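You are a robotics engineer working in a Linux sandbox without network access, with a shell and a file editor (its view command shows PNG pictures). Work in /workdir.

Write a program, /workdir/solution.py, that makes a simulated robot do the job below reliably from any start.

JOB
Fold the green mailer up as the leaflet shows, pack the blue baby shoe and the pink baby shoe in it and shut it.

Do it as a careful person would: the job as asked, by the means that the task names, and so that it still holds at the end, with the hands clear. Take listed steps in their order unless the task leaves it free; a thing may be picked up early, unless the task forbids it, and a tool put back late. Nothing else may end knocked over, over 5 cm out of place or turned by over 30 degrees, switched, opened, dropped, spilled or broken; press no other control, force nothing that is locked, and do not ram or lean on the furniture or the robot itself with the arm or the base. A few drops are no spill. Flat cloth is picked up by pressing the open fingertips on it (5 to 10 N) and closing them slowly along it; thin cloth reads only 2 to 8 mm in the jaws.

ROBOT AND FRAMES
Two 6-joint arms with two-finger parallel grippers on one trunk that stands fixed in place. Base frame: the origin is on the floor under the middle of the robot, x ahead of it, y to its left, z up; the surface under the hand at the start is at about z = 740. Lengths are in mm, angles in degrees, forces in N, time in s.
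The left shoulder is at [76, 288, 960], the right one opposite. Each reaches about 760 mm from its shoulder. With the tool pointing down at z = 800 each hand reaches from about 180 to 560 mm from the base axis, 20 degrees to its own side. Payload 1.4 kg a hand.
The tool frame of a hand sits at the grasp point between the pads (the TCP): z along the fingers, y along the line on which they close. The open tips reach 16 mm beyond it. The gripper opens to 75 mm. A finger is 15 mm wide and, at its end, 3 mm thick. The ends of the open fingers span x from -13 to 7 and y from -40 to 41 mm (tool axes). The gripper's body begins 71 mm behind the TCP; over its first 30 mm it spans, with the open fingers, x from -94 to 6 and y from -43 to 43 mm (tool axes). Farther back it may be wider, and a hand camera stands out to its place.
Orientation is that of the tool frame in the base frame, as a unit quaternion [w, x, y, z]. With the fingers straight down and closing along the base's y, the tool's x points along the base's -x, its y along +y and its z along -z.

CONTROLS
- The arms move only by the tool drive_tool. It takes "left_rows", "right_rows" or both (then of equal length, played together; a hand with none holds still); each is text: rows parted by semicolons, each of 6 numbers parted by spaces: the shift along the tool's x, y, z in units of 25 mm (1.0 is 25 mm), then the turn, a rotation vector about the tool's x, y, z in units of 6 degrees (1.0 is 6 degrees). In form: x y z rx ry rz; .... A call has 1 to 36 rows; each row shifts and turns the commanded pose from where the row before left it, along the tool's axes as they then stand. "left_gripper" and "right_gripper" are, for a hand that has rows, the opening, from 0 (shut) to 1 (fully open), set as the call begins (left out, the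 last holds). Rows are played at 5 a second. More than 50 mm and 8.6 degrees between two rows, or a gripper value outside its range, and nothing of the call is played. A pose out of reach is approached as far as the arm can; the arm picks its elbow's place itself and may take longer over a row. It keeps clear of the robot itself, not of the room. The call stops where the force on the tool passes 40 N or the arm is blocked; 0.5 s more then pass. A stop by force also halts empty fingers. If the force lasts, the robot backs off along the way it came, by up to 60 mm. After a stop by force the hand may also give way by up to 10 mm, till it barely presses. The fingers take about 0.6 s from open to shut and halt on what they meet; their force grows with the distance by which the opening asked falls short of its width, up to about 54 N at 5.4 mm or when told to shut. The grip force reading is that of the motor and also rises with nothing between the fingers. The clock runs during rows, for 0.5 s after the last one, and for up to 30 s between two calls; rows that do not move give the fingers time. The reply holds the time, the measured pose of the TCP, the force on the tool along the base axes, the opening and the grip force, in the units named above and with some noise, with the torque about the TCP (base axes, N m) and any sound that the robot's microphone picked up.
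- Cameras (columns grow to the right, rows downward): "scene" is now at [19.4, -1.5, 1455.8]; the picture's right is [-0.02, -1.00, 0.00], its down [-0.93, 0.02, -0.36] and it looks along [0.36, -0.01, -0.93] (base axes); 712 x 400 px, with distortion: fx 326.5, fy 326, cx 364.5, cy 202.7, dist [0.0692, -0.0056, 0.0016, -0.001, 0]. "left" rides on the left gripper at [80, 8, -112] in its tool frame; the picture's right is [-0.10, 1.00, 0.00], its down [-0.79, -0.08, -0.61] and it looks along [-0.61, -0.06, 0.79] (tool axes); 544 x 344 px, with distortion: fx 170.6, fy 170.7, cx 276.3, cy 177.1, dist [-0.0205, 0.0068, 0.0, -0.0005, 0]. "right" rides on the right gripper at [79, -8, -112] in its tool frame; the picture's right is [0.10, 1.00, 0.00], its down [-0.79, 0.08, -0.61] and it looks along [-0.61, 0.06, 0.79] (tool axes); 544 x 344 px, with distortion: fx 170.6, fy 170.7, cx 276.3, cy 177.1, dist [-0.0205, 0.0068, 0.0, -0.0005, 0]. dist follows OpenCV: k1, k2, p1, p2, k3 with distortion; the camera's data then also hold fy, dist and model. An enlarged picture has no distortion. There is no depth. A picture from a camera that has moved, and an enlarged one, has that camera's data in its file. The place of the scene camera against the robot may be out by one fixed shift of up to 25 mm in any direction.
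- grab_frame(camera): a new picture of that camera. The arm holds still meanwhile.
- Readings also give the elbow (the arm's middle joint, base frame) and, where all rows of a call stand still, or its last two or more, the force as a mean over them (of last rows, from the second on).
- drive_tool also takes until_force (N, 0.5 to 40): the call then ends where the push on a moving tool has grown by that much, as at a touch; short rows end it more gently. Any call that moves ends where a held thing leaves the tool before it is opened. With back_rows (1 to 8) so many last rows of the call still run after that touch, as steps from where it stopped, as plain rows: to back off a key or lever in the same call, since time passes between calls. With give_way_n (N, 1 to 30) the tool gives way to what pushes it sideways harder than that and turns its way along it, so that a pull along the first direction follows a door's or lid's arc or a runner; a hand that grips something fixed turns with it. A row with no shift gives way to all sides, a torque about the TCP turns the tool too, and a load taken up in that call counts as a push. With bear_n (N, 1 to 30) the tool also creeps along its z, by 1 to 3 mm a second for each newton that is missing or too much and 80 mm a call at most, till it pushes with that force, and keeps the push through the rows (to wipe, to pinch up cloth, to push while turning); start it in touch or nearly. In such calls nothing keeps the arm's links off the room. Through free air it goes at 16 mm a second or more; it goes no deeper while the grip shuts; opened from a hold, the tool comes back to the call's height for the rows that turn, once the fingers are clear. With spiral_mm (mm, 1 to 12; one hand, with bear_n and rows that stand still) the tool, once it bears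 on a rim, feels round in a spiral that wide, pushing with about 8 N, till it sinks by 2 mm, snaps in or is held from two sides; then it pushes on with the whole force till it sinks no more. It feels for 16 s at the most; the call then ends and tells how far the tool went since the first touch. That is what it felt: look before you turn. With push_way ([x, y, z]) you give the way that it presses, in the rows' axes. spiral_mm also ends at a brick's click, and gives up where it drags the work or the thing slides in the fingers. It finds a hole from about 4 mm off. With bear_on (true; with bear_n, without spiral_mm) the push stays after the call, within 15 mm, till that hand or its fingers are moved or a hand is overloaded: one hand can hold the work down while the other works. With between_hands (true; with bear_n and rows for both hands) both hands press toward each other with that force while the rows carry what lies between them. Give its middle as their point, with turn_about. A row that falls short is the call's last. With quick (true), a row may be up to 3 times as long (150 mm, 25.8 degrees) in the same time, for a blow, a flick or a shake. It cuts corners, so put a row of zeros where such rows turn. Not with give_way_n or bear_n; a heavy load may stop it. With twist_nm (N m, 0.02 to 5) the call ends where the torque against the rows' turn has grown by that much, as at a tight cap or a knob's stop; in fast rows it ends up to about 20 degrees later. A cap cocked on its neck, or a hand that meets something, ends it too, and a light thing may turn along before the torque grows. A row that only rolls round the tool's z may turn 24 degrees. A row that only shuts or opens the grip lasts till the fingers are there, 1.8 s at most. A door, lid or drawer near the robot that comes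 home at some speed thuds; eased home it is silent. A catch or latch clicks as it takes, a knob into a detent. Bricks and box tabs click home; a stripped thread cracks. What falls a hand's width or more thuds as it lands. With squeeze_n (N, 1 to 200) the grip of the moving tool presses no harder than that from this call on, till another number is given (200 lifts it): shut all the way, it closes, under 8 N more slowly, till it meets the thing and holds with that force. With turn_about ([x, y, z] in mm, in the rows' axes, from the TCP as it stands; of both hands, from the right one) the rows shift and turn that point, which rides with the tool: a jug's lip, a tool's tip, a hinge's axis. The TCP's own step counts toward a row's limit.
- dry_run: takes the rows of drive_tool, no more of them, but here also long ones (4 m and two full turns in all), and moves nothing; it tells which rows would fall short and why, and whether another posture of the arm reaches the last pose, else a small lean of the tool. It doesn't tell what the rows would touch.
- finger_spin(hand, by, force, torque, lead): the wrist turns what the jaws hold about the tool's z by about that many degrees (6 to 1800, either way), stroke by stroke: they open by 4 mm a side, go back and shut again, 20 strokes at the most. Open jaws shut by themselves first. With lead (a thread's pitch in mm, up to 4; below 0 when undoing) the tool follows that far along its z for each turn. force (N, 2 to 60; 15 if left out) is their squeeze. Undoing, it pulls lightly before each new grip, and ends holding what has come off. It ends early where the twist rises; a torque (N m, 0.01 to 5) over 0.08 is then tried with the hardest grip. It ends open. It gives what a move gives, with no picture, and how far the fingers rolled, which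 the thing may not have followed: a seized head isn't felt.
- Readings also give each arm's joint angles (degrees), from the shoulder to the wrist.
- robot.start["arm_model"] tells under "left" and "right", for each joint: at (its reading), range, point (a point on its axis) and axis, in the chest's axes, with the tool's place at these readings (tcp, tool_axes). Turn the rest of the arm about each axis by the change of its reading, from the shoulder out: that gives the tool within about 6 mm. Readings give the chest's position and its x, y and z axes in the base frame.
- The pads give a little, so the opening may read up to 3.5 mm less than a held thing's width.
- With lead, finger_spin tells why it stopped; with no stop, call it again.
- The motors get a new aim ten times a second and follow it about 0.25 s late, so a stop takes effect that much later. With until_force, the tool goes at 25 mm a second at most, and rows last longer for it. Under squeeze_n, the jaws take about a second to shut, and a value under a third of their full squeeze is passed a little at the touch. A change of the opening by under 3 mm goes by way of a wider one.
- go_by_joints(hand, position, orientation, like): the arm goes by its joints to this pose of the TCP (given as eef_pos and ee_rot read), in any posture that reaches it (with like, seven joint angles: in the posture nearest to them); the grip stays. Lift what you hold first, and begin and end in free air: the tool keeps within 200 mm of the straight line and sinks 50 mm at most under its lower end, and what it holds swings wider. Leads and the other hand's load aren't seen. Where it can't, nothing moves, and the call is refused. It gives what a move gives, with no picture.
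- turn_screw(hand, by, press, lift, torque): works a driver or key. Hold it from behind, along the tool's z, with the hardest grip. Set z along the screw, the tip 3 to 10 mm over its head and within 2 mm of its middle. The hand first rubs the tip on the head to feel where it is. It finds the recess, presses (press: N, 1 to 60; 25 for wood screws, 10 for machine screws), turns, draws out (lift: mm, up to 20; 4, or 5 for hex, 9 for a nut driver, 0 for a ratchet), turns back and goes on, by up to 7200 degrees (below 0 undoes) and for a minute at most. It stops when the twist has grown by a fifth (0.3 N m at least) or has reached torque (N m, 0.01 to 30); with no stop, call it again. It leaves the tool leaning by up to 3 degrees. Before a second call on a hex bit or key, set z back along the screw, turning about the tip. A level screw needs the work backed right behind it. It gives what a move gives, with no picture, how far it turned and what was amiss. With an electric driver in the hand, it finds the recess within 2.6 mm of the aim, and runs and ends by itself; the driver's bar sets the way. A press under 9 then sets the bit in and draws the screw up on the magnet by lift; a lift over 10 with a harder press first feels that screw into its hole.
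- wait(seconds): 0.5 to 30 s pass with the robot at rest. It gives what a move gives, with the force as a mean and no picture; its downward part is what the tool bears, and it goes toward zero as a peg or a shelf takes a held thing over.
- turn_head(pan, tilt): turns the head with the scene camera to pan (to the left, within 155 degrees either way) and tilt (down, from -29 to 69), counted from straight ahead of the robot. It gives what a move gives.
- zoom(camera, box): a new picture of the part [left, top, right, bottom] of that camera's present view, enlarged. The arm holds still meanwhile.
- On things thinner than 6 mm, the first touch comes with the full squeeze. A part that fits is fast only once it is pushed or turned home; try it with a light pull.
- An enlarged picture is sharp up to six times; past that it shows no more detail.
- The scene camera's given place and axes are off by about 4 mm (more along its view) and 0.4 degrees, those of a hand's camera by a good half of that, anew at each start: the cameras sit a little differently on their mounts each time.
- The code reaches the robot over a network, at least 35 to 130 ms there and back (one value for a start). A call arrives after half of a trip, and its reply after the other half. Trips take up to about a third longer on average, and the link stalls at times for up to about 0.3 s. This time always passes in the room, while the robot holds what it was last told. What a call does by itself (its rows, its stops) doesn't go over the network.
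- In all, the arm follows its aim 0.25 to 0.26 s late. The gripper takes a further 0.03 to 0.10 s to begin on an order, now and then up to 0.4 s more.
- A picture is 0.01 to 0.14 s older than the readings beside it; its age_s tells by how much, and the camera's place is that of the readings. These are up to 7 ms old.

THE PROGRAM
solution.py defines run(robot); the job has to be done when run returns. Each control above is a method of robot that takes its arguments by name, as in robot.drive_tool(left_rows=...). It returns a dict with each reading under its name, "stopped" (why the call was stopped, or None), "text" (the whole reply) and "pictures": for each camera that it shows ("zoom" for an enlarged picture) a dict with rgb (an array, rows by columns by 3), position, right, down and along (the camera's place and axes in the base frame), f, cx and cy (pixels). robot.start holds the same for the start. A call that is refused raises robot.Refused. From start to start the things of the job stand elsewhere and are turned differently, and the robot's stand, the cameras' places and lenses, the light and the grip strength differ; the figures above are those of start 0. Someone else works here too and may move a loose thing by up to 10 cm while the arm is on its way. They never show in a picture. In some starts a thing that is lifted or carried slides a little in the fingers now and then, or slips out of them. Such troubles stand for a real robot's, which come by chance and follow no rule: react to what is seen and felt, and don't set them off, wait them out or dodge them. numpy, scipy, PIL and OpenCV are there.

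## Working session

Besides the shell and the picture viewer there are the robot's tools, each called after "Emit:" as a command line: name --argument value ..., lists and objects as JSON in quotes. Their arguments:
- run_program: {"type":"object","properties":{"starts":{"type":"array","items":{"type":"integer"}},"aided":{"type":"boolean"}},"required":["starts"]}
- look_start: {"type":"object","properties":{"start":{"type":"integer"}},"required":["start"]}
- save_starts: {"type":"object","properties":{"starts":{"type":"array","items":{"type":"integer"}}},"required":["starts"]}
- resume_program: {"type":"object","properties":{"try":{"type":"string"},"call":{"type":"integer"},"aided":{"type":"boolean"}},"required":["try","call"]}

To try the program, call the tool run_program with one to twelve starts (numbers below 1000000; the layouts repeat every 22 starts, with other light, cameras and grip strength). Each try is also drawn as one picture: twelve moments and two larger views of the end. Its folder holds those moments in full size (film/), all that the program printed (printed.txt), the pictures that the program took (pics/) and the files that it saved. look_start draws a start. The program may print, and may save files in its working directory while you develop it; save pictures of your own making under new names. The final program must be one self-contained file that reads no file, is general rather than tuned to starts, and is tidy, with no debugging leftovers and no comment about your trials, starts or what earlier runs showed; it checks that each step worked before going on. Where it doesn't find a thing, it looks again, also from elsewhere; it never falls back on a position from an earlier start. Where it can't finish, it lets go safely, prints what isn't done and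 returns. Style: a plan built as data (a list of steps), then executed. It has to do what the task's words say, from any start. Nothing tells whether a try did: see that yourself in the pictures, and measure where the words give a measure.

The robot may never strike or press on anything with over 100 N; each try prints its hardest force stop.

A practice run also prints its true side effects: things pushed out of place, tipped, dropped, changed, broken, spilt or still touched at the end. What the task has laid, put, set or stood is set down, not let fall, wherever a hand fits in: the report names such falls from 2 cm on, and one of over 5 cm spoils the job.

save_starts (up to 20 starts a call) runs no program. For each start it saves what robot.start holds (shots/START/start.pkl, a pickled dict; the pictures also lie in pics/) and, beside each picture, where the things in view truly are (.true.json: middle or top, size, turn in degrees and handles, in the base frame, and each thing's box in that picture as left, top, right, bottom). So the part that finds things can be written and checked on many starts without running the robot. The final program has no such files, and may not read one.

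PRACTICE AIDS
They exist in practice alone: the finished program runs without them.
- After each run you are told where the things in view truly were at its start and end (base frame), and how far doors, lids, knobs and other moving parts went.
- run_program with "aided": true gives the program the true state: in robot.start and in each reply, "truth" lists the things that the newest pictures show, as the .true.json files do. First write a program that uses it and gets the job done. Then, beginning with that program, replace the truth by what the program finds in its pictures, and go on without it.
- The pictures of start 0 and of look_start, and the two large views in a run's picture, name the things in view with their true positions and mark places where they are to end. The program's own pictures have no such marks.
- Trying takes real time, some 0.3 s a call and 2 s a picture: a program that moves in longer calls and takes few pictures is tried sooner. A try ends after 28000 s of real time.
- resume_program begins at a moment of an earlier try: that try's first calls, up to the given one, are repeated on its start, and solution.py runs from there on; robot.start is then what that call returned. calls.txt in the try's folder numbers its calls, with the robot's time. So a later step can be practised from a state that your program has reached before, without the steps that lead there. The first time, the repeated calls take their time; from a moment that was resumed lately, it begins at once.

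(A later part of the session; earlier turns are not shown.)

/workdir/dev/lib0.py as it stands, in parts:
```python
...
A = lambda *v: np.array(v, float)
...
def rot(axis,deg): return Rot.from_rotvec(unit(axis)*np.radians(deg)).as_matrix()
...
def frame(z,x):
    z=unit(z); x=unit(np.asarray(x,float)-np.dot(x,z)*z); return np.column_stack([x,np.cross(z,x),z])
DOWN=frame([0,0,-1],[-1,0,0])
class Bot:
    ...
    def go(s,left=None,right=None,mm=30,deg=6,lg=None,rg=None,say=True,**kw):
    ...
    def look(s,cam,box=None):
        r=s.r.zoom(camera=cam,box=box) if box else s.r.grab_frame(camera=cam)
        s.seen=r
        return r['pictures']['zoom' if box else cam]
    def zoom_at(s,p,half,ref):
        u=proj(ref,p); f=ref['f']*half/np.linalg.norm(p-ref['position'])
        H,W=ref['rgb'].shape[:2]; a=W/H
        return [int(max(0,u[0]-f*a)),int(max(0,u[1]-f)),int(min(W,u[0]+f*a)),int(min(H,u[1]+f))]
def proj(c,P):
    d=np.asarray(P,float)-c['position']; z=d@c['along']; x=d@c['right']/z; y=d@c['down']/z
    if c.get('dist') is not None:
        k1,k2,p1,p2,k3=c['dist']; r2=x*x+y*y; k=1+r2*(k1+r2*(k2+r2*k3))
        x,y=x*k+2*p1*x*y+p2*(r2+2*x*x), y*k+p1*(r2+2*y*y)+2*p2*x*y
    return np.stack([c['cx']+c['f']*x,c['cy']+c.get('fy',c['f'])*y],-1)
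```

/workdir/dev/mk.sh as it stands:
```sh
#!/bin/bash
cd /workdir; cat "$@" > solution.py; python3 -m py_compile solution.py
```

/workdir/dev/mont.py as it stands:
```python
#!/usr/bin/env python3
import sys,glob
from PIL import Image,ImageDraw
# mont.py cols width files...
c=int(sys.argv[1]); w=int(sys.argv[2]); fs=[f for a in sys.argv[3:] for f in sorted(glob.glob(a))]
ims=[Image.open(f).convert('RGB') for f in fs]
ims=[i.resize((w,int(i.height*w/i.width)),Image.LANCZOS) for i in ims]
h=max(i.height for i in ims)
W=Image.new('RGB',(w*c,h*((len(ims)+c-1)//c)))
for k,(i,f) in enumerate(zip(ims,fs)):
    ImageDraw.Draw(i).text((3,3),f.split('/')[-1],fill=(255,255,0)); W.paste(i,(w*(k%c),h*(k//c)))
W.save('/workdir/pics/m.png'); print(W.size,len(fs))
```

View /workdir/pics/m.png

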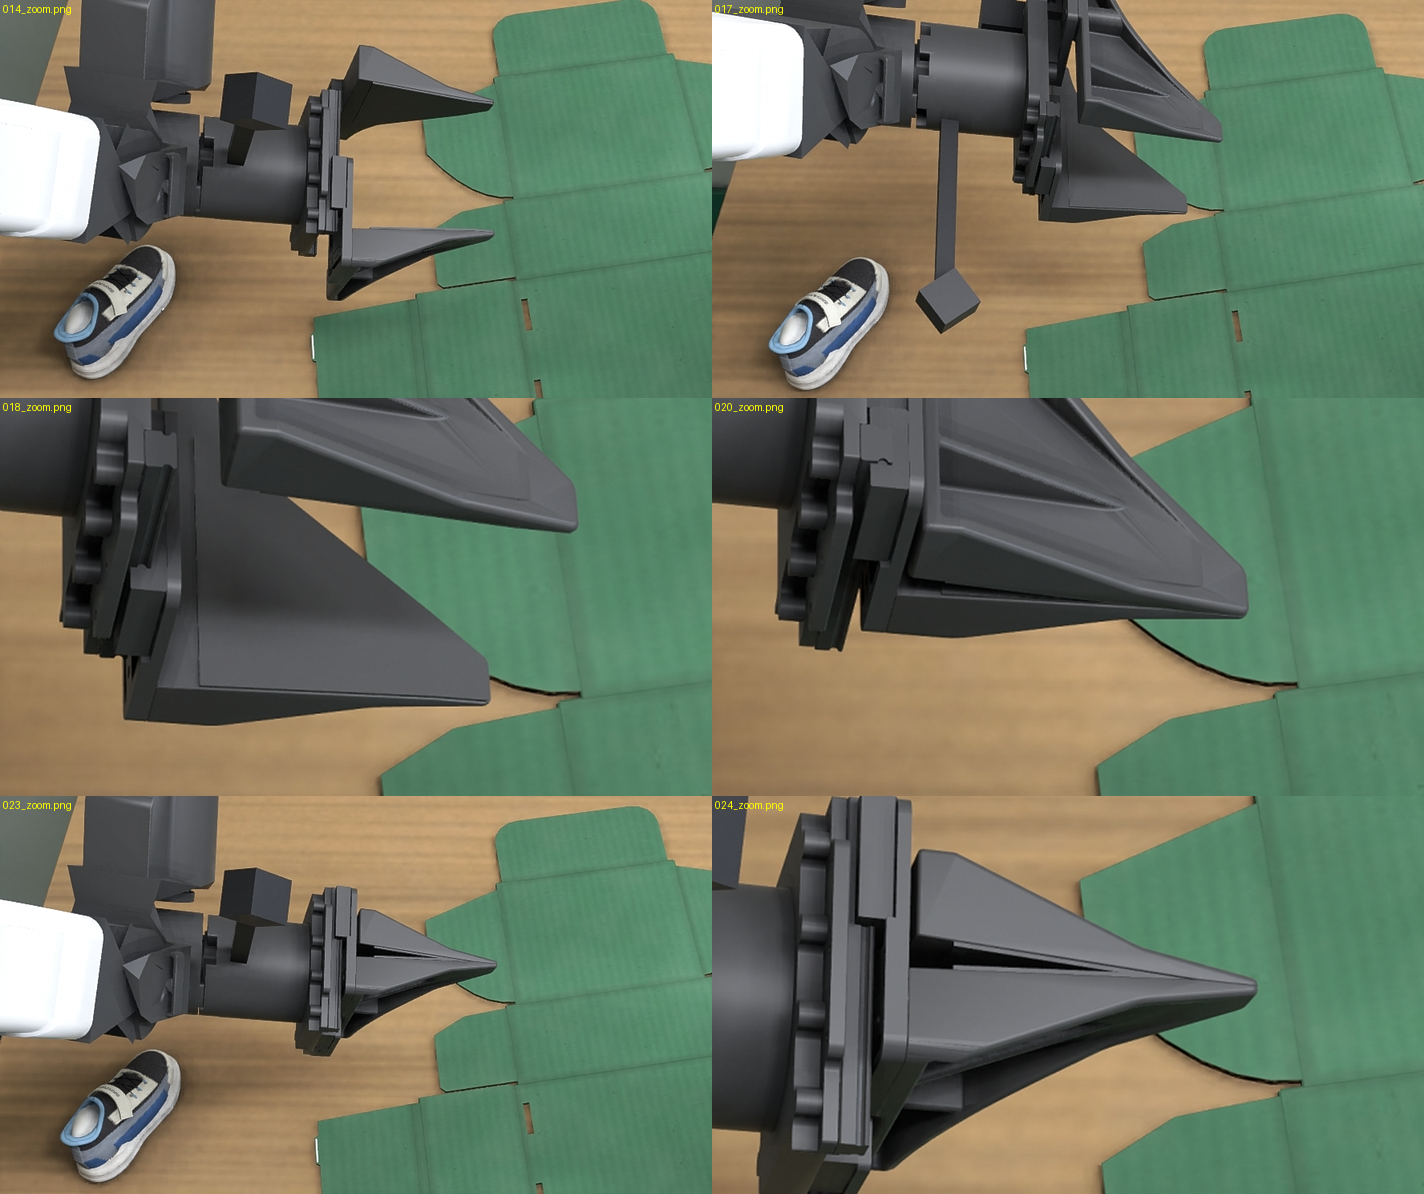

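```bash
cd /workdir && cat > dev/e.py <<'E'
def run(robot):
    b=Bot(robot)
    b.go(left=[(A(300,420,980),DOWN)],right=[(A(300,-420,980),DOWN)])
    robot.turn_head(pan=0,tilt=58)
    c=b.look('scene')
    T={t['name']:t for t in robot.start['truth']}
    m=T['green mailer']; o=A(*m['centre']); Rm=rot([0,0,1],m['yaw'])
    b.look('scene',b.zoom_at(o+Rm@A(0,70,0),240,c))
    for u,v in ((-160,0),(160,0),(0,-70),(0,100),(0,240),(-100,-70),(100,-70)):
        b.look('scene',b.zoom_at(o+Rm@A(u,v,0),85,c))
    b.go(left=[(A(380,60,900),DOWN)],lg=1)
    b.go(left=[b.cmd['left']]*2)
    b.look('left'); print(b.seen['text'])
    b.look('left',[140,20,440,210])
    b.go(left=[(A(380,60,900),DOWN)]*4,lg=0)
    b.look('left',[226,130,326,195])
    b.go(left=[(A(380,150,900),DOWN)],right=[(A(400,-100,900),frame([0,0,-1],[0,-1,0]))])
    c=b.look('right')
    b.look('right',b.zoom_at(A(380,150,960),110,c))
    b.go(left=[(A(380,150,900),frame([0,0,-1],[0,-1,0]))])
    b.look('right',b.zoom_at(A(380,150,960),110,c))
E
dev/mk.sh dev/lib0.py dev/e.py
```

```text
(no output)
```

Emit:
run_program --starts '[12]' --aided true

```text
start 12: the program ran to its end; ended at 19 s after 22 calls; force stops 0; side effects: none; picture: runs/005_start12/film.png
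truly, at the start (base frame, mm): green mailer middle [386.0, -37.0, 741.0], turned -80.0 degrees; blue baby shoe middle [400.0, 349.0, 768.0], turned -22.0 degrees; green mailer inside top [390.0, -37.0, 743.0], turned -80.0 degrees; pink baby shoe middle [468.0, -381.0, 768.0], turned -26.0 degrees; green mailer right front ear middle [309.0, -167.0, 741.0], turned to -0.0 degrees (shut 90.0, open 0.0); green mailer left wall top middle [356.0, 125.0, 741.0], turned to 0.0 degrees (shut 90.0, open 0.0); green mailer left inner wall middle [349.0, 163.0, 741.0], turned to 0.0 degrees (shut 90.0, open 0.0); green mailer left outer wall middle [363.0, 86.0, 741.0], turned to -0.0 degrees (shut 90.0, open 0.0); green mailer left front ear middle [268.0, 57.0, 741.0], turned to -0.0 degrees (shut 90.0, open 0.0); green mailer front wall middle [288.0, -55.0, 741.0], turned to 0.0 degrees (shut 90.0, open 0.0); green mailer right outer wall middle [409.0, -160.0, 741.0], turned to 0.0 degrees (shut 90.0, open 0.0); green mailer right wall top middle [416.0, -199.0, 741.0], turned to 0.0 degrees (shut 90.0, open 0.0); green mailer right inner wall middle [423.0, -238.0, 741.0], turned to 0.0 degrees (shut 90.0, open 0.0); green mailer left back ear middle [463.0, 93.0, 741.0], turned to 0.0 degrees (shut 90.0, open 0.0); green mailer right back ear middle [504.0, -131.0, 741.0], turned to 0.0 degrees (shut 90.0, open 0.0); green mailer back wall middle [485.0, -19.0, 741.0], turned to -0.0 degrees (shut 90.0, open 0.0)
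truly, at the end (base frame, mm): green mailer middle [386.0, -37.0, 741.0], turned -80.0 degrees; blue baby shoe middle [400.0, 349.0, 768.0], turned -22.0 degrees; green mailer inside top [390.0, -37.0, 743.0], turned -80.0 degrees; pink baby shoe middle [468.0, -381.0, 768.0], turned -26.0 degrees; green mailer left inner wall middle [349.0, 163.0, 741.0], turned to 0.0 degrees (shut 90.0, open 0.0); green mailer left wall top middle [356.0, 125.0, 741.0], turned to 0.0 degrees (shut 90.0, open 0.0); green mailer left outer wall middle [363.0, 86.0, 741.0], turned to -0.0 degrees (shut 90.0, open 0.0); green mailer right outer wall middle [409.0, -160.0, 741.0], turned to 0.0 degrees (shut 90.0, open 0.0); green mailer left back ear middle [463.0, 93.0, 741.0], turned to 0.0 degrees (shut 90.0, open 0.0); green mailer right wall top middle [416.0, -199.0, 741.0], turned to 0.0 degrees (shut 90.0, open 0.0); green mailer right back ear middle [504.0, -131.0, 741.0], turned to 0.0 degrees (shut 90.0, open 0.0); green mailer right front ear middle [309.0, -167.0, 741.0], turned to -0.0 degrees (shut 90.0, open 0.0); green mailer back wall middle [485.0, -19.0, 741.0], turned to -0.0 degrees (shut 90.0, open 0.0); green mailer front wall middle [288.0, -55.0, 741.0], turned to 0.0 degrees (shut 90.0, open 0.0); green mailer left front ear middle [268.0, 57.0, 741.0], turned to -0.0 degrees (shut 90.0, open 0.0); green mailer right inner wall middle [423.0, -238.0, 741.0], turned to 0.0 degrees (shut 90.0, open 0.0)
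truly, parts that move: green mailer right front ear turns from 90 (shut) to 0 (open) degrees: -0 at the start, -0 to -0 on the way, -0 at the end; green mailer left wall top turns from 90 (shut) to 0 (open) degrees: 0 at the start, 0 to 0 on the way, 0 at the end; green mailer left inner wall turns from 90 (shut) to 0 (open) degrees: 0 at the start, 0 to 0 on the way, 0 at the end; green mailer left outer wall turns from 90 (shut) to 0 (open) degrees: -0 at the start, -0 to -0 on the way, -0 at the end; green mailer left front ear turns from 90 (shut) to 0 (open) degrees: -0 at the start, -0 to -0 on the way, -0 at the end; green mailer front wall turns from 90 (shut) to 0 (open) degrees: 0 at the start, 0 to 0 on the way, 0 at the end; green mailer right outer wall turns from 90 (shut) to 0 (open) degrees: 0 at the start, 0 to 0 on the way, 0 at the end; green mailer right wall top turns from 90 (shut) to 0 (open) degrees: 0 at the start, 0 to 0 on the way, 0 at the end
t2.8 left cmd [300. 420. 980.] err [-1.3 -1.   3.7] [0.2 0.2 1.1] F [-2.2, -1.5, -1.4] w 74.8 q [-23.   8.   0.  96.  77.  90. -22.]
t2.8 right cmd [ 300. -420.  980.] err [0.3 0.3 0.2] [-0.1  0.3 -0.6] F [-4.0, 0.2, -0.5] w 75.2 q [-23.   8.   0.  96.  76.  90. -22.]
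t8.2 left cmd [380.  60. 900.] err [ 2.5 -5.1  0.2] [-0.8 -0.8 -1.3] F [-3.1, 1.8, -1.2] w 74.8 q [34. 39.  0. 70. 70. 90. 33.]
t9.2 left cmd [380.  60. 900.] err [ 0.5 -5.   0.8] [-0.5 -0.2 -0.6] F [-4.3, 2.7, -0.4] w 74.8 q [34. 39.  0. 70. 70. 90. 33.]
taken
t11.4 left cmd [380.  60. 900.] err [ 1.1 -4.8  0.7] [-0.5 -0.1 -0.5] F [-1.4, 1.1, 0.1] w 0.0 q [34. 39.  0. 70. 71. 90. 33.]
t15.1 left cmd [380. 150. 900.] err [-1.   0.1 -1.6] [0.2 0.8 0.5] F [1.8, -0.3, -0.2] w 0.0 q [22. 29.  0. 86. 65. 90. 23.]
t15.1 right cmd [ 400. -100.  900.] err [0.4 1.1 2. ] [ 0.8 -0.3 -1.1] F [-3.6, -1.9, -0.5] w 75.2 q [ 36.  34.   0.  78.  67.  90. -53.]
t18.9 left cmd [380. 150. 900.] err [-2.5 -0.3 -1.9] [ 0.2  0.9 -1.6] F [3.4, -0.3, 0.6] w 0.0 q [ 18.  17.   0. 103.  60.  90. 107.]
```

```bash
cd /workdir; d=$(ls -d runs/* | tail -1); ls $d/pics/*.png; dev/mont.py 3 544 "$d/pics/01[2-9]*.png" "$d/pics/02*.png"
```

```text
runs/005_start12/pics/000_left.png
runs/005_start12/pics/000_right.png
runs/005_start12/pics/000_scene.png
runs/005_start12/pics/003_scene.png
runs/005_start12/pics/004_zoom.png
runs/005_start12/pics/005_zoom.png
runs/005_start12/pics/006_zoom.png
runs/005_start12/pics/007_zoom.png
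runs/005_start12/pics/008_zoom.png
runs/005_start12/pics/009_zoom.png
runs/005_start12/pics/010_zoom.png
runs/005_start12/pics/011_zoom.png
runs/005_start12/pics/015_left.png
runs/005_start12/pics/016_zoom.png
runs/005_start12/pics/018_zoom.png
runs/005_start12/pics/021_right.png
runs/005_start12/pics/022_zoom.png
runs/005_start12/pics/024_zoom.png
(1632, 692) 6
```

View /workdir/pics/m.png

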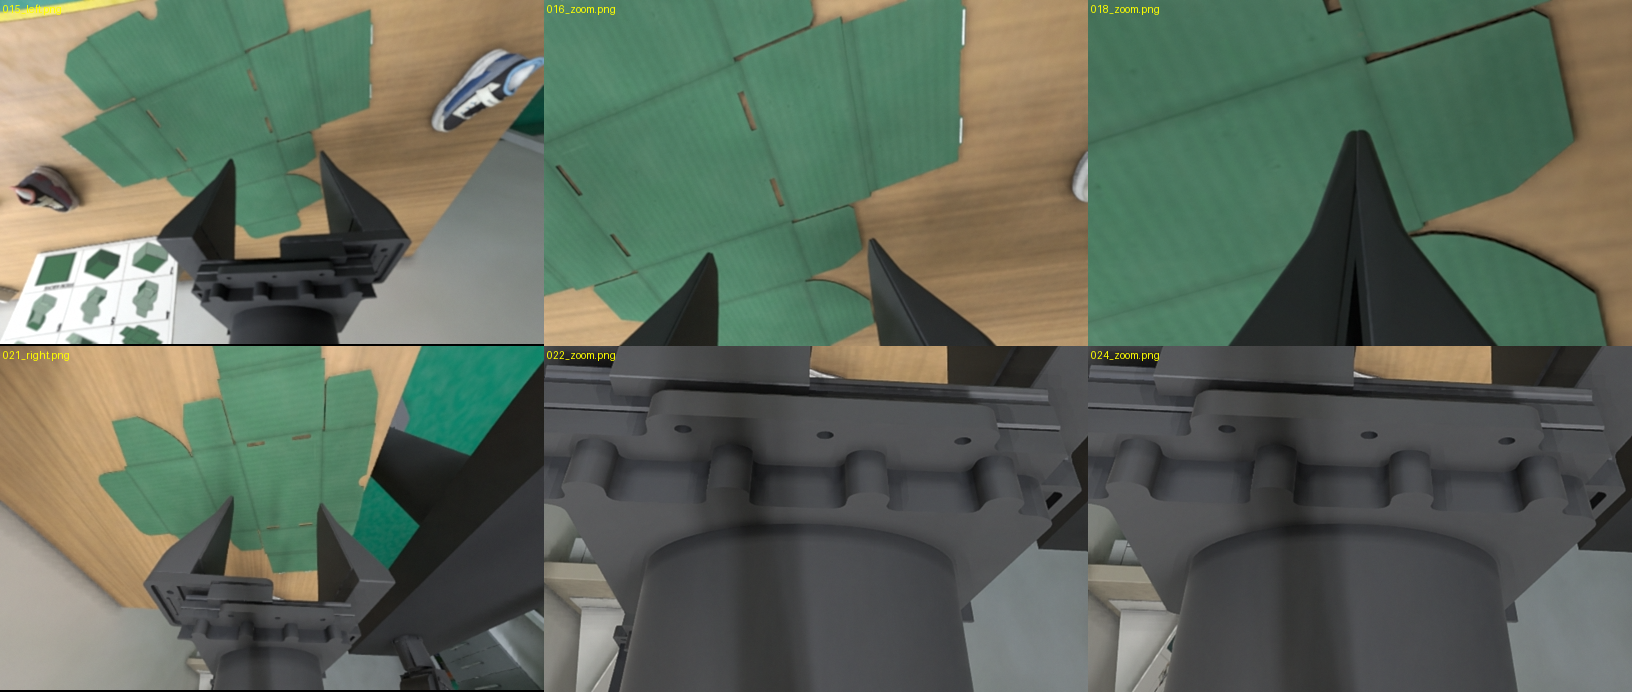

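```bash
cd /workdir && cat > dev/util.py <<'E'
import json,glob,sys,os
exec(open('/workdir/dev/lib0.py').read())
def load(f):
    c=json.load(open(f[:-4]+'.json'))
    for k in ('position','right','down','along'): c[k]=np.array(c[k],float)
    c['rgb']=cv2.imread(f)[:,:,::-1].copy(); return c
def save(im,f='/workdir/pics/m.png'): cv2.imwrite(f,np.ascontiguousarray(im[:,:,::-1]))
def rect(c,o,R,u0,u1,v0,v1,s):
    U,V=np.meshgrid(np.arange(u0,u1,1/s),np.arange(v1,v0,-1/s))
    P=o+U[...,None]*R[:,0]+V[...,None]*R[:,1]
    q=proj(c,P).astype(np.float32)
    H,W=c['rgb'].shape[:2]
    return cv2.remap(c['rgb'],q[...,0],q[...,1],cv2.INTER_CUBIC),(q[...,0]>1)&(q[...,0]<W-2)&(q[...,1]>1)&(q[...,1]<H-2)
E
cat > dev/t1.py <<'E'
exec(open('/workdir/dev/util.py').read())
d='runs/005_start12/pics/'
o=A(386,-37,742.5);R=rot([0,0,1],-79.8)
out=None
for k in range(4,12):
    c=load(d+'%03d_zoom.png'%k)
    im,m=rect(c,o,R,-260,260,-160,340,3)
    if out is None: out=im
    else: out[m]=im[m]
save(out,'pics/rect.png')
g=out.astype(float); m=((g[...,1]-g[...,0])>10).astype(np.uint8)
m=cv2.morphologyEx(m,cv2.MORPH_OPEN,np.ones((3,3)))
cs,h=cv2.findContours(m,cv2.RETR_CCOMP,cv2.CHAIN_APPROX_NONE)
for c in cs:
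    if cv2.contourArea(c)>200 and c[:,0,1].min()>3:
        p=cv2.approxPolyDP(c,2.5,True)[:,0]/3
        print(np.round(np.c_[p[:,0]-260,340-p[:,1]],1).tolist())
o2=out.copy()
for u in range(-250,260,50): cv2.line(o2,((u+260)*3,0),((u+260)*3,1500),(255,255,255),1)
for v in range(-150,340,50): cv2.line(o2,(0,(340-v)*3),(1560,(340-v)*3),(255,255,255),1)
save(cv2.addWeighted(out,.8,o2,.2,0))
E
python3 dev/t1.py
```

```text
[[-51.3, 323.3], [-59.3, 321.7], [-66.0, 317.3], [-71.0, 309.7], [-72.7, 302.0], [-73.0, 258.3], [-78.3, 256.3], [-78.7, 251.0], [-139.0, 229.7], [-141.0, 228.0], [-141.3, 190.0], [-131.3, 173.7], [-122.0, 162.0], [-110.3, 150.3], [-98.7, 142.3], [-88.3, 138.3], [-79.7, 137.0], [-79.0, 135.7], [-80.7, 134.3], [-85.7, 134.3], [-88.0, 131.7], [-120.3, 130.0], [-145.0, 117.0], [-145.7, 69.3], [-141.7, 65.3], [-88.3, 65.0], [-87.3, 62.7], [-91.0, 61.7], [-96.0, 63.3], [-162.0, 63.7], [-163.0, 60.0], [-165.0, 59.0], [-238.7, 57.0], [-239.3, 45.7], [-242.0, 43.3], [-240.7, 42.0], [-240.7, 25.7], [-242.3, 22.7], [-239.3, 19.0], [-239.7, -20.7], [-242.7, -23.7], [-241.0, -26.3], [-241.3, -43.0], [-242.7, -43.0], [-242.7, -44.3], [-240.0, -47.0], [-239.7, -58.0], [-164.7, -61.7], [-163.7, -65.7], [-96.0, -66.3], [-91.3, -65.3], [-89.0, -66.0], [-88.3, -67.7], [-143.0, -68.0], [-146.7, -71.7], [-147.3, -119.0], [-134.7, -126.0], [-135.0, -127.3], [-260.0, -104.0], [-260.0, -119.0], [-250.3, -120.7], [-248.0, -123.0], [-43.7, -159.7], [30.7, -159.7], [-72.7, -139.3], [-77.7, -137.3], [-15.7, -137.7], [-13.7, -132.3], [-11.0, -129.7], [-3.3, -127.0], [1.3, -128.3], [5.3, -132.3], [7.0, -137.7], [80.3, -138.3], [81.7, -136.3], [114.7, -134.3], [139.3, -120.7], [139.7, -74.3], [136.3, -70.3], [81.7, -69.7], [81.0, -68.0], [84.7, -66.3], [97.3, -68.0], [156.0, -68.3],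 [157.7, -64.0], [232.7, -61.3], [233.0, -50.3], [236.0, -47.3], [234.7, -46.3], [234.7, -28.7], [236.0, -27.0], [233.3, -24.7], [233.7, 16.7], [236.3, 19.0], [235.0, 21.3], [235.3, 38.7], [236.7, 39.7], [233.7, 43.0], [233.3, 53.7], [160.7, 56.7], [157.7, 57.7], [157.0, 61.3], [90.7, 62.0], [82.7, 60.7], [82.7, 63.7], [136.3, 63.3], [140.3, 67.3], [140.7, 114.7], [116.3, 128.0], [83.7, 130.0], [81.0, 133.0], [74.7, 133.7], [75.3, 135.7], [85.0, 137.0], [94.7, 141.0], [105.0, 147.7], [116.7, 158.7], [129.3, 174.7], [137.7, 188.3], [137.7, 226.7], [76.0, 249.3], [75.7, 255.3], [70.0, 257.3], [70.7, 300.3], [69.0, 309.0], [65.0, 315.3], [58.0, 320.7], [48.7, 322.7]]
[[76.0, -23.0], [80.0, -23.7], [80.0, -48.3], [79.0, -49.7], [75.0, -48.7]]
[[-83.0, -21.7], [-81.7, -23.7], [-82.0, -47.7], [-86.0, -48.7], [-87.0, -47.7], [-86.7, -22.7]]
[[77.0, 44.0], [80.3, 43.0], [79.7, 17.3], [75.7, 17.7], [75.7, 43.0]]
[[-85.3, 45.0], [-81.3, 44.0], [-81.3, 20.0], [-83.0, 18.3], [-86.0, 18.7], [-86.7, 20.3], [-86.3, 43.3]]
```

View /workdir/pics/m.png

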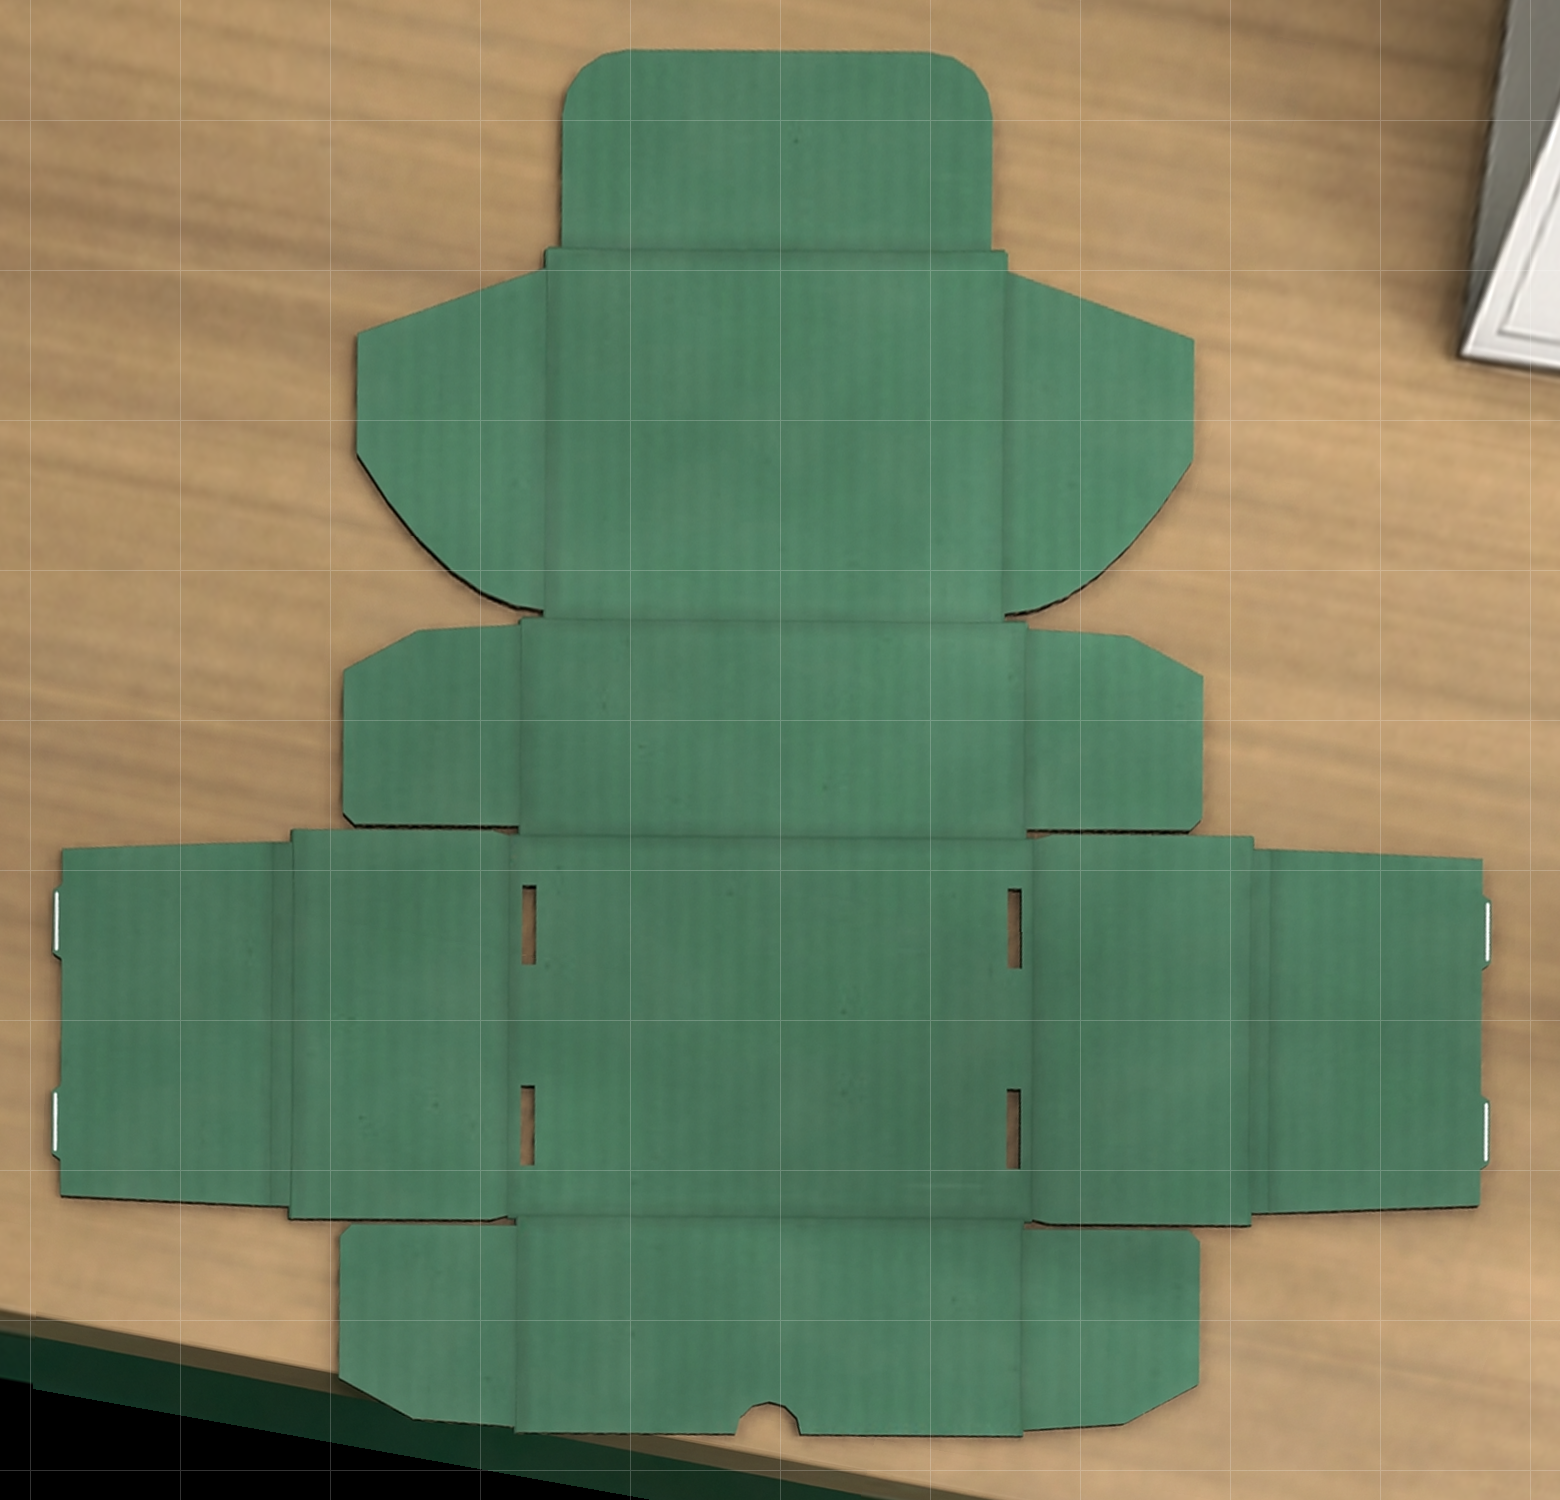

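```bash
cd /workdir && cat > dev/lib1.py <<'E'
from scipy.optimize import least_squares
from scipy.ndimage import map_coordinates
HALF=[(11,-136),(84,-136),(84,-134.3),(119,-132),(143.5,-118.3),(143.5,-71),(139.5,-67),None,
      (143,-65),(160.6,-65),(160.6,-61),(236.8,-57.5),(236.8,-46),None,(236.8,-20),(236.8,20),None,(236.8,46),(236.8,57.5),(160.6,61),(160.6,65),(143,65),None,
      (139.5,67),(143.5,71),(143.5,118.3),(119,132),(100,133.3),None,(97,144.5),(108,152),(119,163),(130,177),(139.5,191.5),(139.5,230),(77,253),(77,259),(71.7,259),(71.7,303),(70,311),(66,318),(59,323.3),(50,325),(0,325)]
def outline(step=6):
    P=[];N=[]
    for a,b in zip(HALF,HALF[1:]):
        if a is None or b is None: continue
        a,b=A(*a),A(*b); L=np.linalg.norm(b-a)
        if L<7: continue
        n=max(1,int(L/step)); t=(b-a)/L
        for i in range(n):
            p=a+(b-a)*(i+.5)/n
            P+=[p,p*[-1,1]]; N+=[A(t[1],-t[0]),A(-t[1],-t[0])]
    return np.c_[P,np.full(len(P),1.3)],np.c_[N,np.zeros(len(N))]
def greenness(c):
    if 'g' not in c:
        im=c['rgb'].astype(np.float32); c['g']=cv2.GaussianBlur(im[...,1]-im[...,0],(0,0),0.6)
    return c['g']
def find_edges(c,P,N,reach):
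    g=greenness(c); H,W=g.shape
    a=proj(c,P); T=np.cross(N,A(0,0,1)) 
    t=proj(c,P+T)-a; n=np.c_[t[:,1],-t[:,0]]; n/=np.linalg.norm(n,axis=1)[:,None]
    k=np.sum((proj(c,P+N)-a)*n,1); n*=np.sign(k)[:,None]; k=np.abs(k)
    r=max(3,int(reach*np.median(k))); s=np.arange(-r-3,r+3.1,.5)
    q=a[:,None]+n[:,None]*s[None,:,None]
    v=map_coordinates(g,[q[...,1],q[...,0]],order=1,cval=np.nan)
    ok=np.isfinite(v).all(1)&((P-c['position'])@c['along']>20); v=np.nan_to_num(v)
    d=(v[:,:-12]-v[:,12:])*(v[:,:-12]>12)*(v[:,12:]<-5)+0.5*(v[:,4:-8]-v[:,8:-4])
    j=d.argmax(1); i=np.arange(len(P)); hi=v[i,j]; lo=v[i,j+12]
    ok&=(hi>15)&(lo<-5)
    seg=v[i[:,None],j[:,None]+np.arange(13)]
    lev=0.62*hi+0.38*lo*0.7
    m=np.clip((seg<lev[:,None]).argmax(1),1,12)
    f=(seg[i,m-1]-lev)/np.maximum(seg[i,m-1]-seg[i,m],1e-6)
    return ok,a+n*(s[j]+.5*(m-1+np.clip(f,0,1)))[:,None],n,k
def fit_blank(cams,o,R,reaches=(30,15,8,4,3),free=6):
    P0,N0=outline()
    def pose(x):
        x=np.r_[x[0],x[1],0,0,0,x[2]] if free==3 else x
        return o+x[:3],Rot.from_rotvec(x[3:]/200).as_matrix()@R
    x=np.zeros(free)
    for reach in reaches:
        p,Q=pose(x); obs=[(c,)+find_edges(c,p+P0@Q.T,N0@Q.T,reach) for c in cams]
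        def res(x):
            p,Q=pose(x)
            return np.concatenate([np.sum((proj(c,p+P0[ok]@Q.T)-q[ok])*n[ok],1)/np.median(k) for c,ok,q,n,k in obs]+[x*0.01])
        r=least_squares(res,x,loss='cauchy',f_scale=reach/6); x=r.x
    e=np.abs(r.fun[:-free])
    return pose(x)+(int((e<1.5).sum()),float(np.median(e)))
E
cat > dev/e.py <<'E'
def run(robot):
    b=Bot(robot); out=[]
    b.go(left=[(A(300,420,980),DOWN)],right=[(A(300,-420,980),DOWN)],say=False)
    for h,s in (('left',1),('right',-1)):
        for p,z,x in (((400,50,900),(0,0,-1),(-1,0,0)),((400,50,850),(0,0,-1),(-1,0,0)),((400,50,900),(0,0,-1),(-1,0,0)),((380,100,880),(0,0,-1),(-1,1,0)),((380,100,880),(0,0,-1),(0,1,0)),((380,100,860),(0,-.6,-1),(0,1,0)),((380,100,860),(0,-1.2,-1),(0,1,0)),((380,100,860),(0,-.6,-1),(-1,0,0)),((380,50,860),(0.6,0,-1),(-1,0,0)),((330,50,860),(-0.3,0,-1),(-1,0,0)),((480,0,860),(0,0,-1),(-1,0,0)),((450,0,880),(0,0,-1),(-1,-1,0))):
            m=A(1,s,1)
            b.go(**{h:[(A(*p)*m,frame(A(*z)*m,A(*x)*m))]*3},say=False)
            c=b.look(h,[72,0,472,253]); c0=dict(c)
            out.append((h,b.cmd[h],{k:v for k,v in b.seen.items() if k!='pictures'},{k:v for k,v in b.last.items() if k!='pictures'},c0))
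        b.go(**{h:[(A(400,50*s,950),DOWN),(A(300,420*s,980),DOWN)]},say=False)
    pickle.dump((out,robot.start['arm_model'],robot.start['truth']),open('cal.pkl','wb'))
E
dev/mk.sh dev/lib0.py dev/e.py
```

```text
(no output)
```

Emit:
run_program --starts '[12,34]' --aided true

```text
start 12: the program ran to its end; ended at 73 s after 51 calls; force stops 0; side effects: none; picture: runs/006_start12/film.png
truly, at the start (base frame, mm): green mailer middle [386.0, -37.0, 741.0], turned -80.0 degrees; blue baby shoe middle [400.0, 349.0, 768.0], turned -22.0 degrees; green mailer inside top [390.0, -37.0, 743.0], turned -80.0 degrees; pink baby shoe middle [468.0, -381.0, 768.0], turned -26.0 degrees; green mailer right front ear middle [309.0, -167.0, 741.0], turned to -0.0 degrees (shut 90.0, open 0.0); green mailer left wall top middle [356.0, 125.0, 741.0], turned to 0.0 degrees (shut 90.0, open 0.0); green mailer left inner wall middle [349.0, 163.0, 741.0], turned to 0.0 degrees (shut 90.0, open 0.0); green mailer left outer wall middle [363.0, 86.0, 741.0], turned to -0.0 degrees (shut 90.0, open 0.0); green mailer left front ear middle [268.0, 57.0, 741.0], turned to -0.0 degrees (shut 90.0, open 0.0); green mailer front wall middle [288.0, -55.0, 741.0], turned to 0.0 degrees (shut 90.0, open 0.0); green mailer right outer wall middle [409.0, -160.0, 741.0], turned to 0.0 degrees (shut 90.0, open 0.0); green mailer right wall top middle [416.0, -199.0, 741.0], turned to 0.0 degrees (shut 90.0, open 0.0); green mailer right inner wall middle [423.0, -238.0, 741.0], turned to 0.0 degrees (shut 90.0, open 0.0); green mailer left back ear middle [463.0, 93.0, 741.0], turned to 0.0 degrees (shut 90.0, open 0.0); green mailer right back ear middle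 [504.0, -131.0, 741.0], turned to 0.0 degrees (shut 90.0, open 0.0); green mailer back wall middle [485.0, -19.0, 741.0], turned to -0.0 degrees (shut 90.0, open 0.0)
truly, at the end (base frame, mm): green mailer middle [386.0, -37.0, 741.0], turned -80.0 degrees; blue baby shoe middle [400.0, 349.0, 768.0], turned -22.0 degrees; green mailer inside top [390.0, -37.0, 743.0], turned -80.0 degrees; pink baby shoe middle [468.0, -381.0, 768.0], turned -26.0 degrees; yellow duster middle [405.0, -600.0, 757.0]; green mailer right inner wall middle [423.0, -238.0, 741.0], turned to 0.0 degrees (shut 90.0, open 0.0); green mailer right front ear middle [309.0, -167.0, 741.0], turned to -0.0 degrees (shut 90.0, open 0.0); green mailer right wall top middle [416.0, -199.0, 741.0], turned to 0.0 degrees (shut 90.0, open 0.0); green mailer left inner wall middle [349.0, 163.0, 741.0], turned to 0.0 degrees (shut 90.0, open 0.0); green mailer right outer wall middle [409.0, -160.0, 741.0], turned to 0.0 degrees (shut 90.0, open 0.0); green mailer left wall top middle [356.0, 125.0, 741.0], turned to 0.0 degrees (shut 90.0, open 0.0); green mailer left outer wall middle [363.0, 86.0, 741.0], turned to -0.0 degrees (shut 90.0, open 0.0)
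truly, parts that move: green mailer right front ear turns from 90 (shut) to 0 (open) degrees: -0 at the start, -0 to -0 on the way, -0 at the end; green mailer left wall top turns from 90 (shut) to 0 (open) degrees: 0 at the start, 0 to 0 on the way, 0 at the end; green mailer left inner wall turns from 90 (shut) to 0 (open) degrees: 0 at the start, 0 to 0 on the way, 0 at the end; green mailer left outer wall turns from 90 (shut) to 0 (open) degrees: -0 at the start, -0 to -0 on the way, -0 at the end; green mailer left front ear turns from 90 (shut) to 0 (open) degrees: -0 at the start, -0 to -0 on the way, -0 at the end; green mailer front wall turns from 90 (shut) to 0 (open) degrees: 0 at the start, 0 to 0 on the way, 0 at the end; green mailer right outer wall turns from 90 (shut) to 0 (open) degrees: 0 at the start, 0 to 0 on the way, 0 at the end; green mailer right wall top turns from 90 (shut) to 0 (open) degrees: 0 at the start, 0 to 0 on the way, 0 at the end

start 34: the program ran to its end; ended at 75 s after 51 calls; force stops 0; side effects: none; picture: runs/006_start34/film.png
truly, at the start (base frame, mm): green mailer middle [386.0, -37.0, 741.0], turned -80.0 degrees; blue baby shoe middle [400.0, 349.0, 768.0], turned -22.0 degrees; green mailer inside top [390.0, -37.0, 743.0], turned -80.0 degrees; pink baby shoe middle [468.0, -381.0, 768.0], turned -26.0 degrees; green mailer left wall top middle [356.0, 125.0, 741.0], turned to 0.0 degrees (shut 90.0, open 0.0); green mailer left inner wall middle [349.0, 163.0, 741.0], turned to 0.0 degrees (shut 90.0, open 0.0); green mailer left outer wall middle [363.0, 86.0, 741.0], turned to -0.0 degrees (shut 90.0, open 0.0); green mailer left front ear middle [268.0, 57.0, 741.0], turned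 to -0.0 degrees (shut 90.0, open 0.0); green mailer left back ear middle [463.0, 93.0, 741.0], turned to 0.0 degrees (shut 90.0, open 0.0); green mailer right front ear middle [309.0, -167.0, 741.0], turned to -0.0 degrees (shut 90.0, open 0.0); green mailer front wall middle [288.0, -55.0, 741.0], turned to 0.0 degrees (shut 90.0, open 0.0); green mailer right outer wall middle [409.0, -160.0, 741.0], turned to 0.0 degrees (shut 90.0, open 0.0); green mailer right wall top middle [416.0, -199.0, 741.0], turned to 0.0 degrees (shut 90.0, open 0.0); green mailer back wall middle [485.0, -19.0, 741.0], turned to -0.0 degrees (shut 90.0, open 0.0); green mailer right inner wall middle [423.0, -238.0, 741.0], turned to 0.0 degrees (shut 90.0, open 0.0); green mailer left lid wing middle [564.0, 102.0, 741.0], turned to 0.0 degrees (shut 90.0, open 0.0)
truly, at the end (base frame, mm): green mailer middle [386.0, -37.0, 741.0], turned -80.0 degrees; blue baby shoe middle [400.0, 349.0, 768.0], turned -22.0 degrees; green mailer inside top [390.0, -37.0, 743.0], turned -80.0 degrees; pink baby shoe middle [468.0, -381.0, 768.0], turned -26.0 degrees; yellow duster middle [405.0, -600.0, 757.0]; green mailer right inner wall middle [423.0, -238.0, 741.0], turned to 0.0 degrees (shut 90.0, open 0.0); green mailer right front ear middle [309.0, -167.0, 741.0], turned to -0.0 degrees (shut 90.0, open 0.0); green mailer left inner wall middle [349.0, 163.0, 741.0], turned to 0.0 degrees (shut 90.0, open 0.0); green mailer right wall top middle [416.0, -199.0, 741.0], turned to 0.0 degrees (shut 90.0, open 0.0); green mailer right outer wall middle [409.0, -160.0, 741.0], turned to 0.0 degrees (shut 90.0, open 0.0); green mailer left wall top middle [356.0, 125.0, 741.0], turned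 to 0.0 degrees (shut 90.0, open 0.0); green mailer left outer wall middle [363.0, 86.0, 741.0], turned to -0.0 degrees (shut 90.0, open 0.0)
truly, parts that move: green mailer left wall top turns from 90 (shut) to 0 (open) degrees: 0 at the start, 0 to 0 on the way, 0 at the end; green mailer left inner wall turns from 90 (shut) to 0 (open) degrees: 0 at the start, 0 to 0 on the way, 0 at the end; green mailer left outer wall turns from 90 (shut) to 0 (open) degrees: -0 at the start, -0 to -0 on the way, -0 at the end; green mailer left front ear turns from 90 (shut) to 0 (open) degrees: -0 at the start, -0 to -0 on the way, -0 at the end; green mailer left back ear turns from 90 (shut) to 0 (open) degrees: 0 at the start, 0 to 0 on the way, 0 at the end; green mailer right front ear turns from 90 (shut) to 0 (open) degrees: -0 at the start, -0 to -0 on the way, -0 at the end; green mailer front wall turns from 90 (shut) to 0 (open) degrees: 0 at the start, 0 to 0 on the way, 0 at the end; green mailer right outer wall turns from 90 (shut) to 0 (open) degrees: 0 at the start, 0 to 0 on the way, 0 at the end
```

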